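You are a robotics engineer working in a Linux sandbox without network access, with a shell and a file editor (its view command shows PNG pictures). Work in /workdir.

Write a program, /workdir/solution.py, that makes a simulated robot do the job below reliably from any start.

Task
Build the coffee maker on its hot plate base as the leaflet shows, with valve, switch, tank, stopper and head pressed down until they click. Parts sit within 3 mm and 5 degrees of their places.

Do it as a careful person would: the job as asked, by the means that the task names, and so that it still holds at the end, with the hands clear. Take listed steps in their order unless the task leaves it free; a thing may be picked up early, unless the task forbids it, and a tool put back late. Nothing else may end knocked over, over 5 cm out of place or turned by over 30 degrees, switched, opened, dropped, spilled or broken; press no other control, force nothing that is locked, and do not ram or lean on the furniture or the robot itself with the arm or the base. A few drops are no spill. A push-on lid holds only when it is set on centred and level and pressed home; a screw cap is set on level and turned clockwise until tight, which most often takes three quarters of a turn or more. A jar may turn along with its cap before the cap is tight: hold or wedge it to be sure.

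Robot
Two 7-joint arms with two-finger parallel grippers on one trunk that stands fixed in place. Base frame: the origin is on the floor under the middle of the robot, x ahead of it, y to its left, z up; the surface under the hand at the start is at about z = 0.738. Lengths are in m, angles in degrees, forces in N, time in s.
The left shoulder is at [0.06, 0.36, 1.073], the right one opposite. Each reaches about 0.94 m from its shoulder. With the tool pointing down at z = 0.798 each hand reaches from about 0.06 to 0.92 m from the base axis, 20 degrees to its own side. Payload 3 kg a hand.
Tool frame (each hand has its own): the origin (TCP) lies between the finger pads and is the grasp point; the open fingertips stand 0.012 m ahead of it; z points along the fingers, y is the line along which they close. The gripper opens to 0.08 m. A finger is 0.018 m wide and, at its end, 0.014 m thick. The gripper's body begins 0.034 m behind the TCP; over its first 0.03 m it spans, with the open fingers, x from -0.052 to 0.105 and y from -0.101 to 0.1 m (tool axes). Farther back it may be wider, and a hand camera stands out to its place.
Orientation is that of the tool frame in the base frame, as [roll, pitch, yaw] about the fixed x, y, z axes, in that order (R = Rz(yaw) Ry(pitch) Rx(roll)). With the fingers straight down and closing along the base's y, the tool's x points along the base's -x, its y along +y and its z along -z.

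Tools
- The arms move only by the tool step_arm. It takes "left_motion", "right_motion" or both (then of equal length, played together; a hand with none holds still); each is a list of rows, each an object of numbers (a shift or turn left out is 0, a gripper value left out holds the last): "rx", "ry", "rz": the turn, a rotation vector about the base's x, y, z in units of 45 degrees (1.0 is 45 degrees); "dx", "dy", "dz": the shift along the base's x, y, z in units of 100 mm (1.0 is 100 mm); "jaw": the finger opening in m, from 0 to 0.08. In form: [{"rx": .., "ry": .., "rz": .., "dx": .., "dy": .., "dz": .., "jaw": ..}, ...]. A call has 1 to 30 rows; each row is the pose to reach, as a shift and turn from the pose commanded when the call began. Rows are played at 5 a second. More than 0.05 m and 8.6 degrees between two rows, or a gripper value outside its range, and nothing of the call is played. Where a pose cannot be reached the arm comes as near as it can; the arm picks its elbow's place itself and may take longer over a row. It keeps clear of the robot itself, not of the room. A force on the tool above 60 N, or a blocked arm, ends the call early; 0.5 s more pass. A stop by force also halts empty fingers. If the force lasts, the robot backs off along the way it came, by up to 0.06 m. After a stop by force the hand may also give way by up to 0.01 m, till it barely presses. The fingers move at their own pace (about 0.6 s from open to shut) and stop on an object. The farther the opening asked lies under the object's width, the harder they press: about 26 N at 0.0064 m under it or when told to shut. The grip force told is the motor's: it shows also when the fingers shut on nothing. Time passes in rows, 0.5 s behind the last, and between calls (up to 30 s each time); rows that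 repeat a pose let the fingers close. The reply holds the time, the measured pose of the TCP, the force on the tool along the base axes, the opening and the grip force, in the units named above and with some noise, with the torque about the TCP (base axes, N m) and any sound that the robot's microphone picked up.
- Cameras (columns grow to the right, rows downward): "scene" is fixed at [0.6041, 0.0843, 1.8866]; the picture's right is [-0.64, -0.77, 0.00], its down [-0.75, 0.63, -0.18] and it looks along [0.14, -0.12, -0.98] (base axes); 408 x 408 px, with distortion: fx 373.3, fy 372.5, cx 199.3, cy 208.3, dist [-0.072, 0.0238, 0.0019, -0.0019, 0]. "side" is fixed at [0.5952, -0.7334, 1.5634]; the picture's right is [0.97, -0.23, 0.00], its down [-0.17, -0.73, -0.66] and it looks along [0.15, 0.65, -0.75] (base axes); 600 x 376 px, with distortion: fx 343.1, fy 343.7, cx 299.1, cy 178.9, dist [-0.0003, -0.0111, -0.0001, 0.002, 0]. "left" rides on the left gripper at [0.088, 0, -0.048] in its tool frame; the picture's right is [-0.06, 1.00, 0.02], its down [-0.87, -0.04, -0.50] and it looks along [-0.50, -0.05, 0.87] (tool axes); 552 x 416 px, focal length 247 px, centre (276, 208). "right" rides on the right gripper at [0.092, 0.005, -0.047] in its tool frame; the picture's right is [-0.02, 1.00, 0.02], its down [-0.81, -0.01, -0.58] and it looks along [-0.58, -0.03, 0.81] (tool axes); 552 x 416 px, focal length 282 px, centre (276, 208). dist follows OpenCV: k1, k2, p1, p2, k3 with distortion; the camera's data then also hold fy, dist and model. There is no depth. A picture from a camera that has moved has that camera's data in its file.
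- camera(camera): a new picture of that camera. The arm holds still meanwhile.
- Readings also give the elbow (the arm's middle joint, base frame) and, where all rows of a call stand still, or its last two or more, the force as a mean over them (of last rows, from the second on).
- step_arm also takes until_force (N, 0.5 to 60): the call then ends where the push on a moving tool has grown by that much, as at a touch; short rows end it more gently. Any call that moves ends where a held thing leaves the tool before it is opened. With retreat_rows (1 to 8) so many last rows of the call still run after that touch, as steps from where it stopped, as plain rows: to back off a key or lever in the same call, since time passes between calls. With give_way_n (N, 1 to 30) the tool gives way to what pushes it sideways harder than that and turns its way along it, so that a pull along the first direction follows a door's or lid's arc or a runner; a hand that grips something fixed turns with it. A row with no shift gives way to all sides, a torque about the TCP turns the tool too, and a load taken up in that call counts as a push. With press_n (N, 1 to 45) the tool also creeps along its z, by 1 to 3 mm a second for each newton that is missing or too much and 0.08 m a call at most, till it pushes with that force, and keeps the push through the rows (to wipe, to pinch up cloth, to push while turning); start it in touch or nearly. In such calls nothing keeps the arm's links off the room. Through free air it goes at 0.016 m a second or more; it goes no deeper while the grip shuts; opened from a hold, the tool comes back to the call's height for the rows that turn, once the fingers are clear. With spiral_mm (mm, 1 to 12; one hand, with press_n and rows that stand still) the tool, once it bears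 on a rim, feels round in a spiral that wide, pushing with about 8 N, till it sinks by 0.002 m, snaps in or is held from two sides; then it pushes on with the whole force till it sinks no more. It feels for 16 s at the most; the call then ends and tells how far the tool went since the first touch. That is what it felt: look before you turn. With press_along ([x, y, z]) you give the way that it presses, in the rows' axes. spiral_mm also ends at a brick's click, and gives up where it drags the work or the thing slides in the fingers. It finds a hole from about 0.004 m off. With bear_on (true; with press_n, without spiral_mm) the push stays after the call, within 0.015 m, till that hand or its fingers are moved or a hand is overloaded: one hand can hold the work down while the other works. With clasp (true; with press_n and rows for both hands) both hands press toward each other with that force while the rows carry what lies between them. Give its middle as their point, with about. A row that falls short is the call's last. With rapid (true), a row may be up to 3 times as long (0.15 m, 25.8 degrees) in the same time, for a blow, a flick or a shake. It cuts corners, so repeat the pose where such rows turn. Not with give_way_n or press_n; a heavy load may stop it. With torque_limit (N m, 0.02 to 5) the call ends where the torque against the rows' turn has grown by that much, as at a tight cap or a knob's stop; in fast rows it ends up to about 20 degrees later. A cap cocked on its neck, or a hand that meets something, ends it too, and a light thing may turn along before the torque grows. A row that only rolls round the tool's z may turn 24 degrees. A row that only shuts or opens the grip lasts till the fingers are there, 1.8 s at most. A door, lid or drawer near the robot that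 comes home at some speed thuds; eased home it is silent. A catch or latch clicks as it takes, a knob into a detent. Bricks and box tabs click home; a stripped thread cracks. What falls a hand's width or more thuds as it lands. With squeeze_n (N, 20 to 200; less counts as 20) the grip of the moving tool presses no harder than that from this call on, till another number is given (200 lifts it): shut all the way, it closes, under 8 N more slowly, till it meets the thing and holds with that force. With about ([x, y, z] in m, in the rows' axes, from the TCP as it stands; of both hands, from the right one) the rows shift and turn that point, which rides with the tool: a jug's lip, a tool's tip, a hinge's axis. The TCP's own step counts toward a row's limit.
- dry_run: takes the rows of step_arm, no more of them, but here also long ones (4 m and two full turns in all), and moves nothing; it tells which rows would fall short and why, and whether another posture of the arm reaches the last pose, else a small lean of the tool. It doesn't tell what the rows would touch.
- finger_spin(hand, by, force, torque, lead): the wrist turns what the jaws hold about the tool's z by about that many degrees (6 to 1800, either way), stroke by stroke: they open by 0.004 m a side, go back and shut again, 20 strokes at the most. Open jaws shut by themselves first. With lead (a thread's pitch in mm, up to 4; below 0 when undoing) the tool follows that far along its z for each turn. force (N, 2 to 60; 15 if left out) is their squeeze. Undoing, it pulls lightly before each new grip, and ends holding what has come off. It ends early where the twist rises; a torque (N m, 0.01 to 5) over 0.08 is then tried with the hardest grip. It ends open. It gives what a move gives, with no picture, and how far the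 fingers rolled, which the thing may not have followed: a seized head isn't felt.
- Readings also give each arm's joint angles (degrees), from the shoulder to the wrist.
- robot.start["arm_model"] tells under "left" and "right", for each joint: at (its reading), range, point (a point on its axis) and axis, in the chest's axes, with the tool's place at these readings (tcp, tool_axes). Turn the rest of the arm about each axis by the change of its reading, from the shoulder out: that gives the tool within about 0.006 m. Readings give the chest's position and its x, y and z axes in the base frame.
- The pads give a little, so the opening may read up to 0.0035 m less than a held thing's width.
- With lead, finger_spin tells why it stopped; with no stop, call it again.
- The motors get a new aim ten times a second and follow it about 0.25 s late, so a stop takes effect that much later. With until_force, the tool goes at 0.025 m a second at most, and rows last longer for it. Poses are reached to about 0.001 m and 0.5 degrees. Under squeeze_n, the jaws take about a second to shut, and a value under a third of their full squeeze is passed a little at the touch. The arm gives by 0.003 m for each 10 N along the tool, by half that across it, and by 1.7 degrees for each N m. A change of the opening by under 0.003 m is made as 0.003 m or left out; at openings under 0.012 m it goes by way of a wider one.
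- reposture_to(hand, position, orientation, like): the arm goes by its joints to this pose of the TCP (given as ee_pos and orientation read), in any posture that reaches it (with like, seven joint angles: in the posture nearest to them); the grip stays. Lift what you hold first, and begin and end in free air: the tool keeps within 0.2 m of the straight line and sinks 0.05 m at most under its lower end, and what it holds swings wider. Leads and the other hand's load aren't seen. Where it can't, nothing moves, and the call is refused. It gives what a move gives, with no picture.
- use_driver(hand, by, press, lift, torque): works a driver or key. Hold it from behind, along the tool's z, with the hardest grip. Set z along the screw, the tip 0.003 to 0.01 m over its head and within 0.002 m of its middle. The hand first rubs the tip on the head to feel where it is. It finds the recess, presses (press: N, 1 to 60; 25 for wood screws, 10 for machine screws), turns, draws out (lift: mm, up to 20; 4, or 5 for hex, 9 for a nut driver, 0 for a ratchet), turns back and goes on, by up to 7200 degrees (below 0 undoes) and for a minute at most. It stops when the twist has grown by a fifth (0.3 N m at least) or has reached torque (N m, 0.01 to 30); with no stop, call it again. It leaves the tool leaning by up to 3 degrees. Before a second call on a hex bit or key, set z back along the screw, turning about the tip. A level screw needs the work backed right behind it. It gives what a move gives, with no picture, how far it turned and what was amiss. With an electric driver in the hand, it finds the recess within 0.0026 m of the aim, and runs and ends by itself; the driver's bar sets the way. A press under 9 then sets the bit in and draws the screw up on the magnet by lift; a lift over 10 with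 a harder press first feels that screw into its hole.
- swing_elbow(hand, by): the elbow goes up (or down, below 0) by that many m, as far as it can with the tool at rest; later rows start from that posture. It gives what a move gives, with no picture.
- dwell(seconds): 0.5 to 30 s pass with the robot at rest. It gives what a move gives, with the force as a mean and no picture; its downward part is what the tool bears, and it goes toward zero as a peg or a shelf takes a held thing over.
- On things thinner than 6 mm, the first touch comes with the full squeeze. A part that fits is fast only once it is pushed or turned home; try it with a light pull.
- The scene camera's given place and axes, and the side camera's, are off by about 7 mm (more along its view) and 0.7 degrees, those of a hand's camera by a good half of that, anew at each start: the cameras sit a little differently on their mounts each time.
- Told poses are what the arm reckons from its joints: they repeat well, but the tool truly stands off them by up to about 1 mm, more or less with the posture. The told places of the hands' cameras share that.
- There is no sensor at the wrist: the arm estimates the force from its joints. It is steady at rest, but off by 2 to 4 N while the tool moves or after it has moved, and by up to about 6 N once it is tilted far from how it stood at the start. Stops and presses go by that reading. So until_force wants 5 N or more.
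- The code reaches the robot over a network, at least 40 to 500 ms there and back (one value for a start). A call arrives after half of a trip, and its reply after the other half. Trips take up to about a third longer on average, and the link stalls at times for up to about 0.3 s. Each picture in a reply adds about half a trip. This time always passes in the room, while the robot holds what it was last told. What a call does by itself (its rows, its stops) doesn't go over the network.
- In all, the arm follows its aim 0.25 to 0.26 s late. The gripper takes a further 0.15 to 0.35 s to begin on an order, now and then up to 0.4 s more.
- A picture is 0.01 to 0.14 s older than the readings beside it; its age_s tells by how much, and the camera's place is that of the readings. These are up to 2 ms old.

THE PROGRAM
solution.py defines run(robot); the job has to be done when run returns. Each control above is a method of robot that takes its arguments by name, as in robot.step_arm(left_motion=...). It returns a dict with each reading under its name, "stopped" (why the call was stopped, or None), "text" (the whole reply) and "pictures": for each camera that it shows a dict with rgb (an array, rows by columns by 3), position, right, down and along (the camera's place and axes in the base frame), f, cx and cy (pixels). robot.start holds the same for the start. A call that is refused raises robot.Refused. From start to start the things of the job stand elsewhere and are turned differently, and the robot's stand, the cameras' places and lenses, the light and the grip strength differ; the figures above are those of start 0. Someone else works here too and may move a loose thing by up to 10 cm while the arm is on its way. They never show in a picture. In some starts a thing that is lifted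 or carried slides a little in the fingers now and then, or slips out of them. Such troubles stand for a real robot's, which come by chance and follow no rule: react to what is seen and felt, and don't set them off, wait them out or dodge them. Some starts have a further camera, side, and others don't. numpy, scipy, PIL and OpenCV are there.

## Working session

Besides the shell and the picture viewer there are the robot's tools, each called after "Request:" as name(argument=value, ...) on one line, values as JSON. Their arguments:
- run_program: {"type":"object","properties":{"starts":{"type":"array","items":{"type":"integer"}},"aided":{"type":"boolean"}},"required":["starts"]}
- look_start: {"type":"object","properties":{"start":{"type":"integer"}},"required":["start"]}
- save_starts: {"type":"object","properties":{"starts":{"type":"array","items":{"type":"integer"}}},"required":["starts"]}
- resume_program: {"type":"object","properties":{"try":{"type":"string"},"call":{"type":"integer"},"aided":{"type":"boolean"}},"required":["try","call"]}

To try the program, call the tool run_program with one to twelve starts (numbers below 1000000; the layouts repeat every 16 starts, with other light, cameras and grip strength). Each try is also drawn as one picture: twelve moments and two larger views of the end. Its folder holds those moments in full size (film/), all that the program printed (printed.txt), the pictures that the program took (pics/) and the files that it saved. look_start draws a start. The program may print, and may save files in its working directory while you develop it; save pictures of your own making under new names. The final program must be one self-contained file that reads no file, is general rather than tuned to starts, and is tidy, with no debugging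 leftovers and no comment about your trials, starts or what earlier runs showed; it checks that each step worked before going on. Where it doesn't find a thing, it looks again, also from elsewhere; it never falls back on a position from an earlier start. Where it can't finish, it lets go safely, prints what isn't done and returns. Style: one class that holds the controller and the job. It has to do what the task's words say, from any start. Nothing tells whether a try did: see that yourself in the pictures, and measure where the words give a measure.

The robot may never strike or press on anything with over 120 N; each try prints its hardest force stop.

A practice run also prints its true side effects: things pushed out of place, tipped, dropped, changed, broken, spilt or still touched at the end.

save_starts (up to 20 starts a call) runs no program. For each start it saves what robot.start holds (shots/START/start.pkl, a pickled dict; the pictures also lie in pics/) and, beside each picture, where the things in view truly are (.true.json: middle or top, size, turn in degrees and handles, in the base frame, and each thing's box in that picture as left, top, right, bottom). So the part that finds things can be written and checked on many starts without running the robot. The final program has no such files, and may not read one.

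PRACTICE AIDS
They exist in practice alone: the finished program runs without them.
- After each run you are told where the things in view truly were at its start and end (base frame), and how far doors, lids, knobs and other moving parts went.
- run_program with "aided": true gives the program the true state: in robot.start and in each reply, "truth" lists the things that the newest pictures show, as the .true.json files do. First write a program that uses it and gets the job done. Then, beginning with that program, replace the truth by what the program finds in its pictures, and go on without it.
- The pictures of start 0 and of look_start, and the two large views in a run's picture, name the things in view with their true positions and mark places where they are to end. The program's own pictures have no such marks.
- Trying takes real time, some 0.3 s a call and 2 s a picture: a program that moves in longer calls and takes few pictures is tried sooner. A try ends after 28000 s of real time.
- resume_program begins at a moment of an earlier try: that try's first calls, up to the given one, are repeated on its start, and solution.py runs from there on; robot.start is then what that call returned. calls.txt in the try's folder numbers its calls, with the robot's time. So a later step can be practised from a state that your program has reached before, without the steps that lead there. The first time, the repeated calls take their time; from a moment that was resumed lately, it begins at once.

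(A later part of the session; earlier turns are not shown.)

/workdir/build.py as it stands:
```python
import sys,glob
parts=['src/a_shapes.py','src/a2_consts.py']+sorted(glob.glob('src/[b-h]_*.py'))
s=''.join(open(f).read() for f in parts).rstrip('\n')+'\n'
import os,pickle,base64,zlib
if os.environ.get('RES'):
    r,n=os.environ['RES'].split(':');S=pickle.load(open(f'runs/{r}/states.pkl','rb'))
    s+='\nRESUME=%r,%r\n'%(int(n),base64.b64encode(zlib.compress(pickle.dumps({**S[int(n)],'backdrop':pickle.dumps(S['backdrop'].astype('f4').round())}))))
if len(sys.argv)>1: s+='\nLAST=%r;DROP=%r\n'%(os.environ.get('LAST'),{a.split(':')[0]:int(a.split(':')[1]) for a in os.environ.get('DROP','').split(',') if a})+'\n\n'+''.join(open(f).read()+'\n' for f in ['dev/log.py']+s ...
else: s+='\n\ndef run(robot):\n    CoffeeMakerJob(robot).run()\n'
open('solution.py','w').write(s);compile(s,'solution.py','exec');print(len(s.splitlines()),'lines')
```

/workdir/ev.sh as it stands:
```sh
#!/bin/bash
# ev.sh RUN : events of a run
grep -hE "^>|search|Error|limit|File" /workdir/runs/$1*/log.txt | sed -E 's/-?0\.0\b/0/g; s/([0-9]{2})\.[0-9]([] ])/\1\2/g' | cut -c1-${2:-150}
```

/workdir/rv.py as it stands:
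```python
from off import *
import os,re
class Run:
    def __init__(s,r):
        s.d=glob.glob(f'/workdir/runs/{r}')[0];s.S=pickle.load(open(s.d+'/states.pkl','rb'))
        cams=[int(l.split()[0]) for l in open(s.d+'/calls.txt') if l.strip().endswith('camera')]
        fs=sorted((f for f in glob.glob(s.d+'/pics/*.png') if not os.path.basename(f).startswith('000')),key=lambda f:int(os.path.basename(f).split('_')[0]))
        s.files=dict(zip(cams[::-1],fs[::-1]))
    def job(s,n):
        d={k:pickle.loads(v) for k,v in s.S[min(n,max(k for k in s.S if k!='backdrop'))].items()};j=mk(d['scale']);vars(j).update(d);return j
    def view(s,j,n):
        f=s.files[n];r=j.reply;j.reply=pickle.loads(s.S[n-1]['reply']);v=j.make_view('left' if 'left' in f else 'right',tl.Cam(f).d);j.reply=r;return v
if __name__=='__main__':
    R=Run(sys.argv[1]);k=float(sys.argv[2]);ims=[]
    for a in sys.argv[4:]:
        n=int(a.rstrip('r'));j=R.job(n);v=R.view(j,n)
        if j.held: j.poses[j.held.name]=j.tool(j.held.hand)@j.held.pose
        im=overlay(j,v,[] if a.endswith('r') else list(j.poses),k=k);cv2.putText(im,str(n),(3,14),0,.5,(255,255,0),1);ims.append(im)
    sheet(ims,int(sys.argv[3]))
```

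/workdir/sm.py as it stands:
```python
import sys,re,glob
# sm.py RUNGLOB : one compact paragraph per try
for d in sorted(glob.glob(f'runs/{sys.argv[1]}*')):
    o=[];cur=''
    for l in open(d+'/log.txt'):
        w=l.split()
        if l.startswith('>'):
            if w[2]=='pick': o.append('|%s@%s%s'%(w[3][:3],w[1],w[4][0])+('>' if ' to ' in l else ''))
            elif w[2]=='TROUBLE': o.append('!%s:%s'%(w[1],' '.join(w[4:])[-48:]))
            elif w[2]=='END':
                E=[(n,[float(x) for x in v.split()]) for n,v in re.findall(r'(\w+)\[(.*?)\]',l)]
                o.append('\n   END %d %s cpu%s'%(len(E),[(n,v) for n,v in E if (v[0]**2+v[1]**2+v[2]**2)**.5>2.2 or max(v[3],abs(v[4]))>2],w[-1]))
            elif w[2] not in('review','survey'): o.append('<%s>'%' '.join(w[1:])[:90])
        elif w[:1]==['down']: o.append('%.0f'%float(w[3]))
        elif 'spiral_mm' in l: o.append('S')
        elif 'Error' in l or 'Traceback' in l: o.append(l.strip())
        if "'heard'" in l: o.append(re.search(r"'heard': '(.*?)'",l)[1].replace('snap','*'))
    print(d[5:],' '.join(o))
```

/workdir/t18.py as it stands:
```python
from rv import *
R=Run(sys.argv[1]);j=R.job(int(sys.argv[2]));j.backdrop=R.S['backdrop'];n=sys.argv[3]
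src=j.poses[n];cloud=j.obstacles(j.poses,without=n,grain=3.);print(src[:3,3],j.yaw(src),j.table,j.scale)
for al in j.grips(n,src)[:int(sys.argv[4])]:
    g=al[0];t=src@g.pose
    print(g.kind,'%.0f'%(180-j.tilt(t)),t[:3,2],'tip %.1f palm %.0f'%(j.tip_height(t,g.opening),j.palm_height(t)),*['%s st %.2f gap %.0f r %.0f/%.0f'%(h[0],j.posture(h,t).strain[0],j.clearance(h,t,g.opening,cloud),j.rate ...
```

View /workdir/pics/m.png

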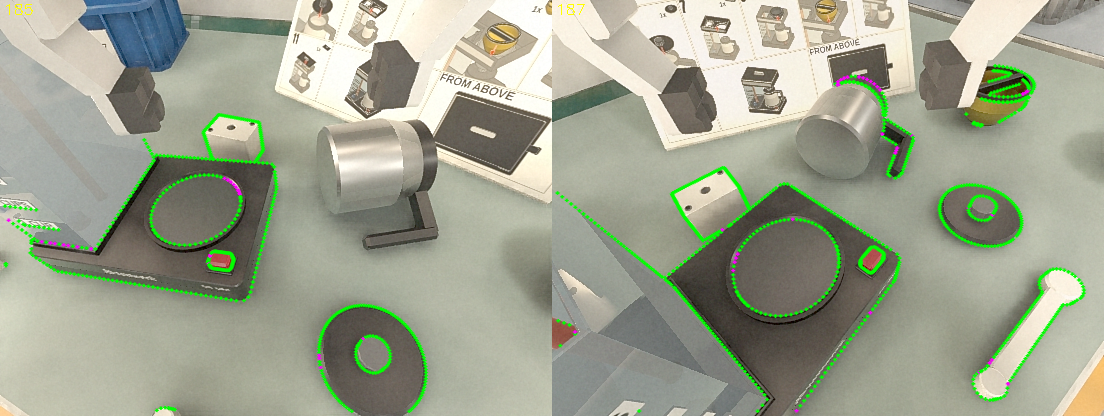

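```bash
cd /workdir && export OMP_NUM_THREADS=1; ./ev.sh 035 | grep -v search | sed -n 6,24p | cut -c1-120; grep -h "passed its limit" runs/035*/texts.txt | cut -c1-100; python3 t18.py '035*' 188 jug 400 | awk '{ if ($0 !~ /palm -/) print }' | cut -c1-130 | head -30
```

```text
> 193 true jug [832 -167 778] 90 seen [851 -158 806] 90
> 193 pick jug right 22 [25 -25 96 -63 -26 -122] to [830 -170 747 -9.8 -3.7 -140]
> 227 true jug [838 -141 778] 90 seen [852 -137 806] 91
> 227 pick jug right 15 [53 0 85 90 0 155] 
> 236 TROUBLE jug the grasp missed
> 280 true jug [839 -141 778] 90 seen [851 -137 806] 91
> 280 TROUBLE jug cannot find the jug
> 322 true jug [839 -141 778] 90 seen [851 -137 806] 91
> 322 TROUBLE jug cannot find the jug
> 334 true jug [839 -141 778] 90 seen [895 -249 798] 41
> 334 pick jug right 21 [25 -25 95 23 -56 40] to [680 -500 747 -7.1 4.0 38]
> 336 TROUBLE jug the jug is not where it was
> 378 true jug [839 -141 778] 90 seen [895 -249 798] 41
> 378 TROUBLE jug cannot find the jug
> 384 true jug [839 -141 778] 90 seen [861 -253 794] 32
> 384 pick jug right 11 [-18 31 96 10 -39 28] to [830 -170 747 -2.8 7.7 39]
> 386 TROUBLE jug the jug is not where it was
> 389 END switch[-0.5 -0.8 0.3 0 0] valve[-0.4 0.4 0.3 0 0] tube[-0.4 0 -0.3 0 0] tank[-0.4 0.1 0 0 0] cpu 620
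[ 825.55 -116.8   786.09] -151.6530580727574 741.2000743795642 1.0201715272257188
(11, 180) 76 [-0.53  0.81 -0.25] tip 38.6 palm 5 l st 7.37 gap -47 r inf/inf r st 2.99 gap -47 r inf/inf
(6, 0) 70 [-0.49  0.8  -0.34] tip 24.4 palm 0 l st 7.53 gap -45 r inf/inf r st 3.69 gap -44 r inf/inf
(11, 180) 71 [-0.54  0.78 -0.32] tip 37.9 palm 9 l st 7.23 gap -45 r inf/inf r st 2.96 gap -45 r inf/inf
(6, 0) 65 [-0.48  0.77 -0.42] tip 23.8 palm 5 l st 7.35 gap -49 r inf/inf r st 3.61 gap -49 r inf/inf
(11, 180) 66 [-0.55  0.73 -0.4 ] tip 37.3 palm 14 l st 7.07 gap -43 r inf/inf r st 2.92 gap -43 r inf/inf
(6, 0) 60 [-0.47  0.73 -0.49] tip 23.3 palm 11 l st 7.16 gap -54 r inf/inf r st 3.52 gap -54 r inf/inf
(11, 180) 62 [-0.55  0.69 -0.47] tip 36.8 palm 19 l st 6.90 gap -41 r inf/inf r st 2.87 gap -41 r inf/inf
(6, 0) 55 [-0.46  0.68 -0.57] tip 22.9 palm 16 l st 6.96 gap -61 r inf/inf r st 3.43 gap -61 r inf/inf
(11, 180) 57 [-0.55  0.64 -0.54] tip 36.4 palm 24 l st 6.70 gap -38 r inf/inf r st 2.81 gap -38 r inf/inf
(6, 0) 50 [-0.44  0.63 -0.64] tip 22.6 palm 22 l st 6.74 gap -62 r inf/inf r st 3.34 gap -62 r inf/inf
(10, 180) 62 [-0.75  0.47 -0.47] tip 44.9 palm 2 l st 7.05 gap -61 r inf/inf r st 3.73 gap -61 r inf/inf
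(10, 0) 62 [-0.75  0.47 -0.47] tip 44.9 palm 2 l st 7.05 gap -61 r inf/inf r st 3.73 gap -61 r inf/inf
(11, 180) 52 [-0.54  0.58 -0.61] tip 36.1 palm 27 l st 6.50 gap -36 r inf/inf r st 2.75 gap -36 r inf/inf
(6, 0) 46 [-0.43  0.57 -0.7 ] tip 22.4 palm 28 l st 6.51 gap -55 r inf/inf r st 3.25 gap -55 r inf/inf
(10, 180) 59 [-0.76  0.39 -0.52] tip 44.7 palm 4 l st 6.88 gap -61 r inf/inf r st 3.76 gap -61 r inf/inf
(10, 0) 59 [-0.76  0.39 -0.52] tip 44.7 palm 4 l st 6.88 gap -61 r inf/inf r st 3.76 gap -61 r inf/inf
(11, 180) 48 [-0.53  0.52 -0.67] tip 36.0 palm 30 l st 6.28 gap -30 r inf/inf r st 2.69 gap -30 r inf/inf
(6, 0) 41 [-0.4   0.51 -0.76] tip 22.3 palm 34 l st 6.27 gap -46 r inf/inf r st 3.15 gap -46 r inf/inf
(10, 180) 56 [-0.77  0.32 -0.56] tip 44.7 palm 7 l st 6.68 gap -56 r inf/inf r st 3.77 gap -56 r inf/inf
(10, 0) 56 [-0.77  0.32 -0.56] tip 44.7 palm 7 l st 6.68 gap -56 r inf/inf r st 3.77 gap -56 r inf/inf
(11, 180) 43 [-0.52  0.45 -0.73] tip 35.9 palm 34 l st 6.04 gap -24 r inf/inf r st 2.61 gap -24 r inf/inf
(11, 0) 43 [-0.52  0.45 -0.73] tip 35.9 palm 8 l st 6.04 gap -24 r inf/inf r st 2.61 gap -24 r inf/inf
(6, 0) 36 [-0.38  0.45 -0.81] tip 22.3 palm 38 l st 6.03 gap -37 r inf/inf r st 3.05 gap -37 r inf/inf
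(6, 180) 36 [-0.38  0.45 -0.81] tip 22.3 palm 4 l st 6.03 gap -37 r inf/inf r st 3.05 gap -37 r inf/inf
(10, 180) 53 [-0.77  0.24 -0.6 ] tip 44.7 palm 9 l st 6.47 gap -52 r inf/inf r st 3.77 gap -52 r inf/inf
(10, 0) 53 [-0.77  0.24 -0.6 ] tip 44.7 palm 9 l st 6.47 gap -52 r inf/inf r st 3.77 gap -52 r inf/inf
(11, 180) 39 [-0.5   0.38 -0.78] tip 35.9 palm 37 l st 5.80 gap -18 r inf/inf r st 2.54 gap -18 r inf/inf
(11, 0) 39 [-0.5   0.38 -0.78] tip 35.9 palm 18 l st 5.80 gap -18 r inf/inf r st 2.54 gap -18 r inf/inf
(6, 0) 31 [-0.35  0.38 -0.86] tip 22.5 palm 41 l st 5.77 gap -28 r inf/inf r st 2.95 gap -28 r inf/inf
```

```bash
cd /workdir && cp -r src src_bak4 && python3 build.py dev/x3.py
```

```text
1822 lines
```

Request:
run_program(starts=[144,145,146,147,148,150,152,154], aided=true)

```text
start 144: the program ran to its end; ended at 683 s after 393 calls; force stops 0; side effects: none; picture: runs/036_start144/film.png
truly, at the start (base frame, m): hot plate base middle [0.697, -0.018, 0.758], turned -119.0 degrees; riser tube middle [0.888, -0.022, 0.838], turned -94.0 degrees; steel jug middle [0.799, -0.245, 0.783], turned -102.0 degrees; filter cone middle [0.679, -0.442, 0.766], turned -107.0 degrees; mesh filter middle [0.793, -0.401, 0.764], turned -62.0 degrees; spray arm middle [0.595, -0.197, 0.746], turned -93.0 degrees; top cover middle [0.684, 0.353, 0.751], turned -107.0 degrees; inlet valve middle [0.646, 0.185, 0.757], turned -94.0 degrees; rocker switch middle [0.741, -0.187, 0.752], turned -115.0 degrees; water tank middle [0.813, 0.187, 0.813], turned -71.0 degrees; jug stopper middle [0.67, -0.276, 0.749], turned -114.0 degrees; brew head middle [0.862, 0.367, 0.761], turned -83.0 degrees
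truly, at the end (base frame, m): hot plate base middle [0.696, -0.018, 0.758], turned -118.0 degrees; riser tube middle [0.727, 0.039, 0.852], turned -15.0 degrees; steel jug middle [0.669, -0.069, 0.818], turned -118.0 degrees; filter cone middle [0.679, -0.051, 0.91], turned -106.0 degrees; mesh filter middle [0.679, -0.051, 0.912], turned -118.0 degrees; spray arm middle [0.701, -0.008, 0.946], turned -119.0 degrees; top cover middle [0.697, -0.018, 0.963], turned -118.0 degrees; inlet valve middle [0.696, 0.055, 0.772], turned -93.0 degrees; rocker switch middle [0.611, -0.065, 0.769], turned -118.0 degrees; water tank middle [0.726, 0.039, 0.845], turned -118.0 degrees; jug stopper middle [0.678, -0.052, 0.866], turned -112.0 degrees; brew head middle [0.697, -0.017, 0.935], turned -118.0 degrees
The coffee maker is built.

start 145: the program ran to its end; ended at 783 s after 426 calls; force stops 0; side effects: none; picture: runs/036_start145/film.png
truly, at the start (base frame, m): hot plate base middle [0.701, 0.149, 0.76], turned -69.0 degrees; riser tube middle [0.877, 0.175, 0.842], turned -82.0 degrees; steel jug middle [0.801, -0.028, 0.786], turned -68.0 degrees; filter cone middle [0.817, -0.235, 0.768], turned -110.0 degrees; mesh filter middle [0.697, -0.259, 0.766], turned -92.0 degrees; spray arm middle [0.624, -0.059, 0.748], turned -78.0 degrees; top cover middle [0.618, 0.511, 0.753], turned -56.0 degrees; inlet valve middle [0.597, 0.327, 0.759], turned -82.0 degrees; rocker switch middle [0.696, -0.015, 0.754], turned -73.0 degrees; water tank middle [0.756, 0.353, 0.817], turned -77.0 degrees; jug stopper middle [0.717, -0.13, 0.752], turned -88.0 degrees; brew head middle [0.828, 0.538, 0.763], turned -90.0 degrees; leaflet middle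 [1.026, -0.151, 0.872], turned -79.0 degrees
truly, at the end (base frame, m): hot plate base middle [0.701, 0.149, 0.76], turned -69.0 degrees; riser tube middle [0.677, 0.211, 0.856], turned -136.0 degrees; steel jug middle [0.723, 0.095, 0.821], turned -67.0 degrees; filter cone middle [0.715, 0.114, 0.916], turned -42.0 degrees; mesh filter middle [0.716, 0.113, 0.918], turned -69.0 degrees; spray arm middle [0.697, 0.16, 0.953], turned -69.0 degrees; top cover middle [0.7, 0.15, 0.97], turned -69.0 degrees; inlet valve middle [0.645, 0.198, 0.774], turned -57.0 degrees; rocker switch middle [0.68, 0.053, 0.772], turned -68.0 degrees; water tank middle [0.677, 0.211, 0.85], turned -69.0 degrees; jug stopper middle [0.715, 0.114, 0.871], turned 40.0 degrees; brew head middle [0.7, 0.151, 0.941], turned -69.0 degrees
tank: the tank slipped out
head: stopped in row 4 (left hand): the held thing left the tool; the commanded pose is now the measured one
head: the head slipped out
The coffee maker is built.

start 146: the program ran to its end; ended at 989 s after 527 calls; force stops 0; side effects: none; picture: runs/036_start146/film.png
truly, at the start (base frame, m): hot plate base middle [0.697, 0.011, 0.752], turned -54.0 degrees; riser tube middle [0.884, -0.007, 0.832], turned -92.0 degrees; steel jug middle [0.891, -0.137, 0.777], turned -79.0 degrees; filter cone middle [0.843, -0.333, 0.76], turned -124.0 degrees; mesh filter middle [0.688, -0.413, 0.758], turned -117.0 degrees; spray arm middle [0.599, -0.225, 0.74], turned -98.0 degrees; top cover middle [0.665, 0.365, 0.746], turned -96.0 degrees; inlet valve middle [0.635, 0.19, 0.752], turned -92.0 degrees; rocker switch middle [0.787, -0.193, 0.747], turned -109.0 degrees; water tank middle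 [0.81, 0.18, 0.808], turned -85.0 degrees; jug stopper middle [0.699, -0.283, 0.744], turned -83.0 degrees; brew head middle [0.826, 0.363, 0.755], turned -91.0 degrees
truly, at the end (base frame, m): hot plate base middle [0.697, 0.011, 0.752], turned -54.0 degrees; riser tube middle [0.659, 0.063, 0.846], turned 10.0 degrees; steel jug middle [0.73, -0.035, 0.812], turned -54.0 degrees; filter cone middle [0.719, -0.018, 0.904], turned 138.0 degrees; mesh filter middle [0.719, -0.018, 0.906], turned -54.0 degrees; spray arm middle [0.69, 0.021, 0.939], turned -53.0 degrees; top cover middle [0.697, 0.013, 0.957], turned -54.0 degrees; inlet valve middle [0.632, 0.044, 0.766], turned -56.0 degrees; rocker switch middle [0.701, -0.085, 0.764], turned -54.0 degrees; water tank middle [0.659, 0.063, 0.839], turned -54.0 degrees; jug stopper middle [0.718, -0.02, 0.86], turned -152.0 degrees; brew head middle [0.696, 0.013, 0.928], turned -54.0 degrees
jug: the jug slipped out
stopper: stopped in row 10 (right hand): the held thing left the tool; the commanded pose is now the measured one
stopper: the stopper slipped out
cone: the grasp missed
mesh: the mesh slipped out
The coffee maker is built.

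start 147: the program ran to its end; ended at 833 s after 443 calls; force stops 0; side effects: none; picture: runs/036_start147/film.png
truly, at the start (base frame, m): hot plate base middle [0.691, -0.07, 0.757], turned -103.0 degrees; riser tube middle [0.87, -0.08, 0.838], turned -97.0 degrees; steel jug middle [0.743, -0.285, 0.783], turned -98.0 degrees; filter cone middle [0.763, -0.432, 0.765], turned -103.0 degrees; mesh filter middle [0.605, -0.449, 0.763], turned -113.0 degrees; spray arm middle [0.556, -0.296, 0.745], turned -95.0 degrees; top cover middle [0.703, 0.303, 0.751], turned -107.0 degrees; inlet valve middle [0.64, 0.139, 0.757], turned -97.0 degrees; rocker switch middle [0.681, -0.232, 0.752], turned -130.0 degrees; water tank middle [0.795, 0.138, 0.813], turned -111.0 degrees; jug stopper middle [0.655, -0.312, 0.749], turned -117.0 degrees; brew head middle [0.932, 0.293, 0.76], turned -59.0 degrees
truly, at the end (base frame, m): hot plate base middle [0.69, -0.069, 0.757], turned -101.0 degrees; riser tube middle [0.703, -0.005, 0.852], turned -122.0 degrees; steel jug middle [0.678, -0.125, 0.817], turned -100.0 degrees; filter cone middle [0.684, -0.105, 0.91], turned -84.0 degrees; mesh filter middle [0.683, -0.104, 0.912], turned -101.0 degrees; spray arm middle [0.693, -0.057, 0.946], turned -102.0 degrees; top cover middle [0.691, -0.068, 0.963], turned -101.0 degrees; inlet valve middle [0.67, 0.001, 0.771], turned -108.0 degrees; rocker switch middle [0.622, -0.138, 0.769], turned -101.0 degrees; water tank middle [0.703, -0.005, 0.845], turned -101.0 degrees; jug stopper middle [0.682, -0.106, 0.865], turned 8.0 degrees; brew head middle [0.691, -0.067, 0.934], turned -101.0 degrees
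cover: the cover is not where it was
The coffee maker is built.

start 148: the program ran to its end; ended at 806 s after 445 calls; force stops 0; side effects: none; picture: runs/036_start148/film.png
truly, at the start (base frame, m): hot plate base middle [0.728, 0.038, 0.768], turned -78.0 degrees; riser tube middle [0.895, 0.034, 0.847], turned -91.0 degrees; steel jug middle [0.791, -0.192, 0.793], turned -88.0 degrees; filter cone middle [0.777, -0.382, 0.776], turned -71.0 degrees; mesh filter middle [0.613, -0.316, 0.774], turned -79.0 degrees; spray arm middle [0.61, -0.121, 0.756], turned -92.0 degrees; top cover middle [0.731, 0.392, 0.761], turned -94.0 degrees; inlet valve middle [0.642, 0.227, 0.767], turned -91.0 degrees; rocker switch middle [0.728, -0.135, 0.762], turned -53.0 degrees; water tank middle [0.805, 0.243, 0.823], turned -63.0 degrees; jug stopper middle [0.691, -0.218, 0.76], turned -88.0 degrees; brew head middle [0.91, 0.407, 0.771], turned -104.0 degrees; leaflet middle [1.06, -0.165, 0.88], turned -102.0 degrees
truly, at the end (base frame, m): hot plate base middle [0.728, 0.038, 0.768], turned -77.0 degrees; riser tube middle [0.714, 0.101, 0.861], turned -154.0 degrees; steel jug middle [0.739, -0.017, 0.827], turned -77.0 degrees; filter cone middle [0.735, 0.002, 0.919], turned -28.0 degrees; mesh filter middle [0.735, 0.002, 0.921], turned -78.0 degrees; spray arm middle [0.725, 0.049, 0.955], turned -77.0 degrees; top cover middle [0.728, 0.04, 0.972], turned -77.0 degrees; inlet valve middle [0.681, 0.093, 0.781], turned -78.0 degrees; rocker switch middle [0.693, -0.052, 0.779], turned -77.0 degrees; water tank middle [0.714, 0.101, 0.855], turned -77.0 degrees; jug stopper middle [0.735, 0.002, 0.875], turned -150.0 degrees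; brew head middle [0.727, 0.039, 0.943], turned -77.0 degrees
The coffee maker is built.

start 150: the program ran to its end; ended at 737 s after 387 calls; force stops 0; side effects: none; picture: runs/036_start150/film.png
truly, at the start (base frame, m): hot plate base middle [0.682, 0.006, 0.758], turned -96.0 degrees; riser tube middle [0.867, 0.001, 0.841], turned -91.0 degrees; steel jug middle [0.638, -0.368, 0.784], turned 73.0 degrees; filter cone middle [0.827, -0.184, 0.767], turned -84.0 degrees; mesh filter middle [0.767, -0.367, 0.765], turned -88.0 degrees; spray arm middle [0.599, -0.208, 0.746], turned -98.0 degrees; top cover middle [0.695, 0.386, 0.752], turned -80.0 degrees; inlet valve middle [0.615, 0.194, 0.758], turned -91.0 degrees; rocker switch middle [0.699, -0.159, 0.753], turned -127.0 degrees; water tank middle [0.761, 0.169, 0.816], turned -86.0 degrees; jug stopper middle [0.711, -0.242, 0.75], turned -119.0 degrees; brew head middle [0.903, 0.38, 0.762], turned -88.0 degrees; leaflet middle [1.054, -0.173, 0.873], turned -90.0 degrees
truly, at the end (base frame, m): hot plate base middle [0.682, 0.006, 0.758], turned -96.0 degrees; riser tube middle [0.689, 0.072, 0.856], turned -129.0 degrees; steel jug middle [0.677, -0.052, 0.82], turned -95.0 degrees; filter cone middle [0.678, -0.032, 0.916], turned -163.0 degrees; mesh filter middle [0.677, -0.033, 0.918], turned -96.0 degrees; spray arm middle [0.683, 0.018, 0.953], turned -96.0 degrees; top cover middle [0.682, 0.007, 0.97], turned -96.0 degrees; inlet valve middle [0.654, 0.076, 0.774], turned -67.0 degrees; rocker switch middle [0.619, -0.071, 0.77], turned -96.0 degrees; water tank middle [0.688, 0.072, 0.849], turned -95.0 degrees; jug stopper middle [0.679, -0.033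, 0.87], turned -34.0 degrees; brew head middle [0.682, 0.008, 0.941], turned -96.0 degrees
The coffee maker is built.

start 152: the program ran to its end; ended at 796 s after 444 calls; force stops 0; side effects: none; picture: runs/036_start152/film.png
truly, at the start (base frame, m): hot plate base middle [0.7, 0.09, 0.764], turned -89.0 degrees; riser tube middle [0.862, 0.118, 0.849], turned -85.0 degrees; steel jug middle [0.795, -0.136, 0.791], turned -102.0 degrees; filter cone middle [0.905, -0.25, 0.773], turned -122.0 degrees; mesh filter middle [0.686, -0.322, 0.771], turned -65.0 degrees; spray arm middle [0.607, -0.13, 0.752], turned -93.0 degrees; top cover middle [0.588, 0.45, 0.757], turned -87.0 degrees; inlet valve middle [0.592, 0.285, 0.764], turned -85.0 degrees; rocker switch middle [0.702, -0.095, 0.758], turned -70.0 degrees; water tank middle [0.81, 0.28, 0.823], turned -103.0 degrees; jug stopper middle [0.706, -0.174, 0.756], turned -63.0 degrees; brew head middle [0.799, 0.48, 0.768], turned -109.0 degrees
truly, at the end (base frame, m): hot plate base middle [0.7, 0.09, 0.764], turned -89.0 degrees; riser tube middle [0.698, 0.157, 0.864], turned -145.0 degrees; steel jug middle [0.701, 0.03, 0.828], turned -88.0 degrees; filter cone middle [0.701, 0.051, 0.925], turned -134.0 degrees; mesh filter middle [0.701, 0.052, 0.927], turned -88.0 degrees; spray arm middle [0.7, 0.099, 0.963], turned -89.0 degrees; top cover middle [0.7, 0.091, 0.981], turned -89.0 degrees; inlet valve middle [0.663, 0.157, 0.779], turned -84.0 degrees; rocker switch middle [0.646, 0.003, 0.776], turned -89.0 degrees; water tank middle [0.699, 0.158, 0.857], turned -89.0 degrees; jug stopper middle [0.701, 0.051, 0.878], turned 44.0 degrees; brew head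 middle [0.7, 0.091, 0.951], turned -89.0 degrees
cover: the cover is not where it was
The coffee maker is built.

start 154: the program ran to its end; ended at 741 s after 407 calls; force stops 0; side effects: none; picture: runs/036_start154/film.png
truly, at the start (base frame, m): hot plate base middle [0.651, 0.054, 0.755], turned -90.0 degrees; riser tube middle [0.857, 0.046, 0.839], turned -89.0 degrees; steel jug middle [0.776, -0.159, 0.782], turned -79.0 degrees; filter cone middle [0.761, -0.333, 0.764], turned -75.0 degrees; mesh filter middle [0.619, -0.365, 0.762], turned -122.0 degrees; spray arm middle [0.578, -0.161, 0.743], turned -96.0 degrees; top cover middle [0.638, 0.444, 0.748], turned -92.0 degrees; inlet valve middle [0.599, 0.231, 0.755], turned -89.0 degrees; rocker switch middle [0.625, -0.11, 0.749], turned -105.0 degrees; water tank middle [0.746, 0.216, 0.813], turned -84.0 degrees; jug stopper middle [0.672, -0.2, 0.747], turned -72.0 degrees; brew head middle [0.806, 0.463, 0.759], turned -90.0 degrees; leaflet middle [0.96, -0.297, 0.865], turned -88.0 degrees
truly, at the end (base frame, m): hot plate base middle [0.651, 0.054, 0.755], turned -90.0 degrees; riser tube middle [0.65, 0.121, 0.854], turned -151.0 degrees; steel jug middle [0.651, -0.005, 0.818], turned -90.0 degrees; filter cone middle [0.65, 0.016, 0.914], turned -47.0 degrees; mesh filter middle [0.649, 0.016, 0.916], turned -89.0 degrees; spray arm middle [0.65, 0.065, 0.952], turned -89.0 degrees; top cover middle [0.651, 0.055, 0.969], turned -90.0 degrees; inlet valve middle [0.615, 0.121, 0.77], turned -74.0 degrees; rocker switch middle [0.596, -0.03, 0.767], turned -89.0 degrees; water tank middle [0.65, 0.121, 0.847], turned -90.0 degrees; jug stopper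 middle [0.65, 0.015, 0.868], turned 18.0 degrees; brew head middle [0.651, 0.055, 0.94], turned -90.0 degrees
The coffee maker is built.
```

```bash
cd /workdir && export OMP_NUM_THREADS=1 && python3 sm.py 036 2>&1 | tail -60; wc -l src/*; cat build.py
```

```text
036_start144 |jug@32r> |swi@52r 2 * |val@84l 6 * -1 |tub@114r -1 |tan@142l 168 * 0 |jug@176r 1 |sto@204r 1 * |hea@234l 1 * |con@275r 1 |mes@301r -0 |arm@327r 1 1 |cov@354l -0 
   END 11 [] cpu78
036_start145 |swi@32l 2 * |val@61l 7 5 * |tub@92l 16 S 1 |tan@120l !131:the tank slipped out <137 true tank [758.0 354.0 817.0] 0 seen [757.9 354.6 816.6] 0> |tan@137l 172 3 * |jug@175r 0 |sto@203r 1 * |hea@233l !247:tool; the commanded pose is now the measured one <253 true head [822.0 535.0 763.0] 0 seen [821.3 534.9 762.8] 0> |hea@253l 1 * |con@288r 1 |mes@314r> |mes@334l 0 |arm@362l 0 1 |cov@389l -0 
   END 11 [] cpu76
036_start146 |swi@32r 16 S * 0 |val@61l 14 13 15 10 10 * |tub@110r 14 S -1 |tan@140l 167 2 * |jug@177r !190:the jug slipped out <196 true jug [878.0 -120.0 777.0] 0 seen [878.6 -119.2 776.9] 0> |jug@196r 1 <222 nudge jug> |sto@241r thud !253:tool; the commanded pose is now the measured one <259 true stopper [704.0 -206.0 744.0] 0 seen [704.7 -206.1 743.6] 0> |sto@259r 1 * <288 nudge stopper> |hea@307l 4 * |con@348r !357:the grasp missed <364 true cone [845.0 -335.0 760.0] 0 seen [845.8 -335.4 759.6] 0> |con@364r 1 |mes@391r !402:the mesh slipped out <408 true mesh [687.0 -413.0 758.0] 0 seen [688.5 -412.5 757.9] 0> |mes@408r 3 |mes@435r 1 |arm@461r 0 0 |cov@488l 0 
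   END 11 [] cpu107
036_start147 |jug@32r> |swi@52r 14 S 1 * |val@84l 6 * -0 |tub@114r -0 |tan@142l 167 0 * |jug@178r -0 |sto@206r 1 * <237 nudge stopper> |hea@256l> |hea@278l 1 * |con@313r 0 |mes@339r 0 |arm@365r 0 0 |cov@392l !398:the cover is not where it was <404 true cover [778.0 242.0 751.0] 0 seen [778.6 242.1 750.3] 0> |cov@404l 5 S -0 
   END 11 [] cpu80
036_start148 |jug@32r> |swi@54r 2 * |val@84l 13 9 8 * |tub@123l -0 |tan@149l 166 2 * |jug@207r 1 |sto@235r 1 * |hea@266l> |hea@289r 1 * |con@327r 1 |mes@353r 0 |arm@379l 1 1 |cov@408l 0 
   END 11 [] cpu75
036_start150 |swi@32r 2 * |val@62l 14 14 6 2 * |tub@104r 15 S -0 |tan@134l 172 1 * |jug@171r -0 |sto@200r 1 * |hea@230l 1 * |con@269r 0 |mes@295r 0 |arm@321r 1 0 |cov@348l -0 
   END 11 [] cpu59
036_start152 |swi@32r 2 * |val@64l 14 6 * -0 |tub@99l 0 |tan@125l 177 2 * |jug@181r 0 |sto@209r 1 * |hea@238l 2 * |con@275r -1 <301 nudge cone> |mes@322r 1 |arm@350l 1 1 <380 nudge arm> |cov@399l !401:the cover is not where it was <407 true cover [642.0 435.0 757.0] 0 seen [642.5 433.9 758.4] 0> |cov@407l -0 
   END 11 [('arm', [2.8, 0.2, 1.2, 1.0, 0.0])] cpu67
036_start154 |swi@32l * 0 |val@59l 11 11 * |tub@92l -0 |tan@118l 175 2 * |jug@155r 0 <183 nudge jug> |sto@202r 1 * |hea@231l 1 * |con@270r 0 |mes@296r 0 |arm@322r 1 1 <349 nudge arm> |cov@370l 0 
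   END 11 [('mesh', [-1.2, -2.0, 0.7, 0.0, 1.0])] cpu70
  104 src/a2_consts.py
  133 src/a_shapes.py
  342 src/b_vision.py
  164 src/c_search.py
  463 src/d_motion.py
  521 src/e_job.py
   16 src/survey0.py
 1743 total
import sys,glob
parts=['src/a_shapes.py','src/a2_consts.py']+sorted(glob.glob('src/[b-h]_*.py'))
s=''.join(open(f).read() for f in parts).rstrip('\n')+'\n'
import os,pickle,base64,zlib
if os.environ.get('RES'):
    r,n=os.environ['RES'].split(':');S=pickle.load(open(f'runs/{r}/states.pkl','rb'))
    s+='\nRESUME=%r,%r\n'%(int(n),base64.b64encode(zlib.compress(pickle.dumps({**S[int(n)],'backdrop':pickle.dumps(S['backdrop'].astype('f4').round())}))))
if len(sys.argv)>1: s+='\nLAST=%r;DROP=%r\n'%(os.environ.get('LAST'),{a.split(':')[0]:int(a.split(':')[1]) for a in os.environ.get('DROP','').split(',') if a})+'\n\n'+''.join(open(f).read()+'\n' for f in ['dev/log.py']+sys.argv[1:])
else: s+='\n\ndef run(robot):\n    CoffeeMakerJob(robot).run()\n'
open('solution.py','w').write(s);compile(s,'solution.py','exec');print(len(s.splitlines()),'lines')
```

```bash
cd /workdir; ls
```

```text
_lib.py
ad.py
ba.pkl
ba.py
ba2.py
ba_old.pkl
bi.py
build.py
cal0.py
crop.py
dev
ev.sh
explib.py
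hb.py
ih.py
lay.py
lg.py
mont.py
mount10.npy
off.py
pics
rect.py
rep.py
runs
rv.py
shots
sl.py
sm.py
solution.py
sp.py
src
src_bak1
src_bak2
src_bak3
src_bak4
st.py
start0
t1.py
t10.py
t11.py
t12.py
t13.py
t14.py
t15.py
t16.py
t17.py
t17b.py
t18.py
t19.py
t2.py
t20.py
t21.py
t22.py
t23.py
t24.py
t25.py
t26.py
t27.py
t28.py
t3.py
t4.py
t5.py
t6.py
t7.py
t8.py
t9.py
tl.py
tplan.py
```

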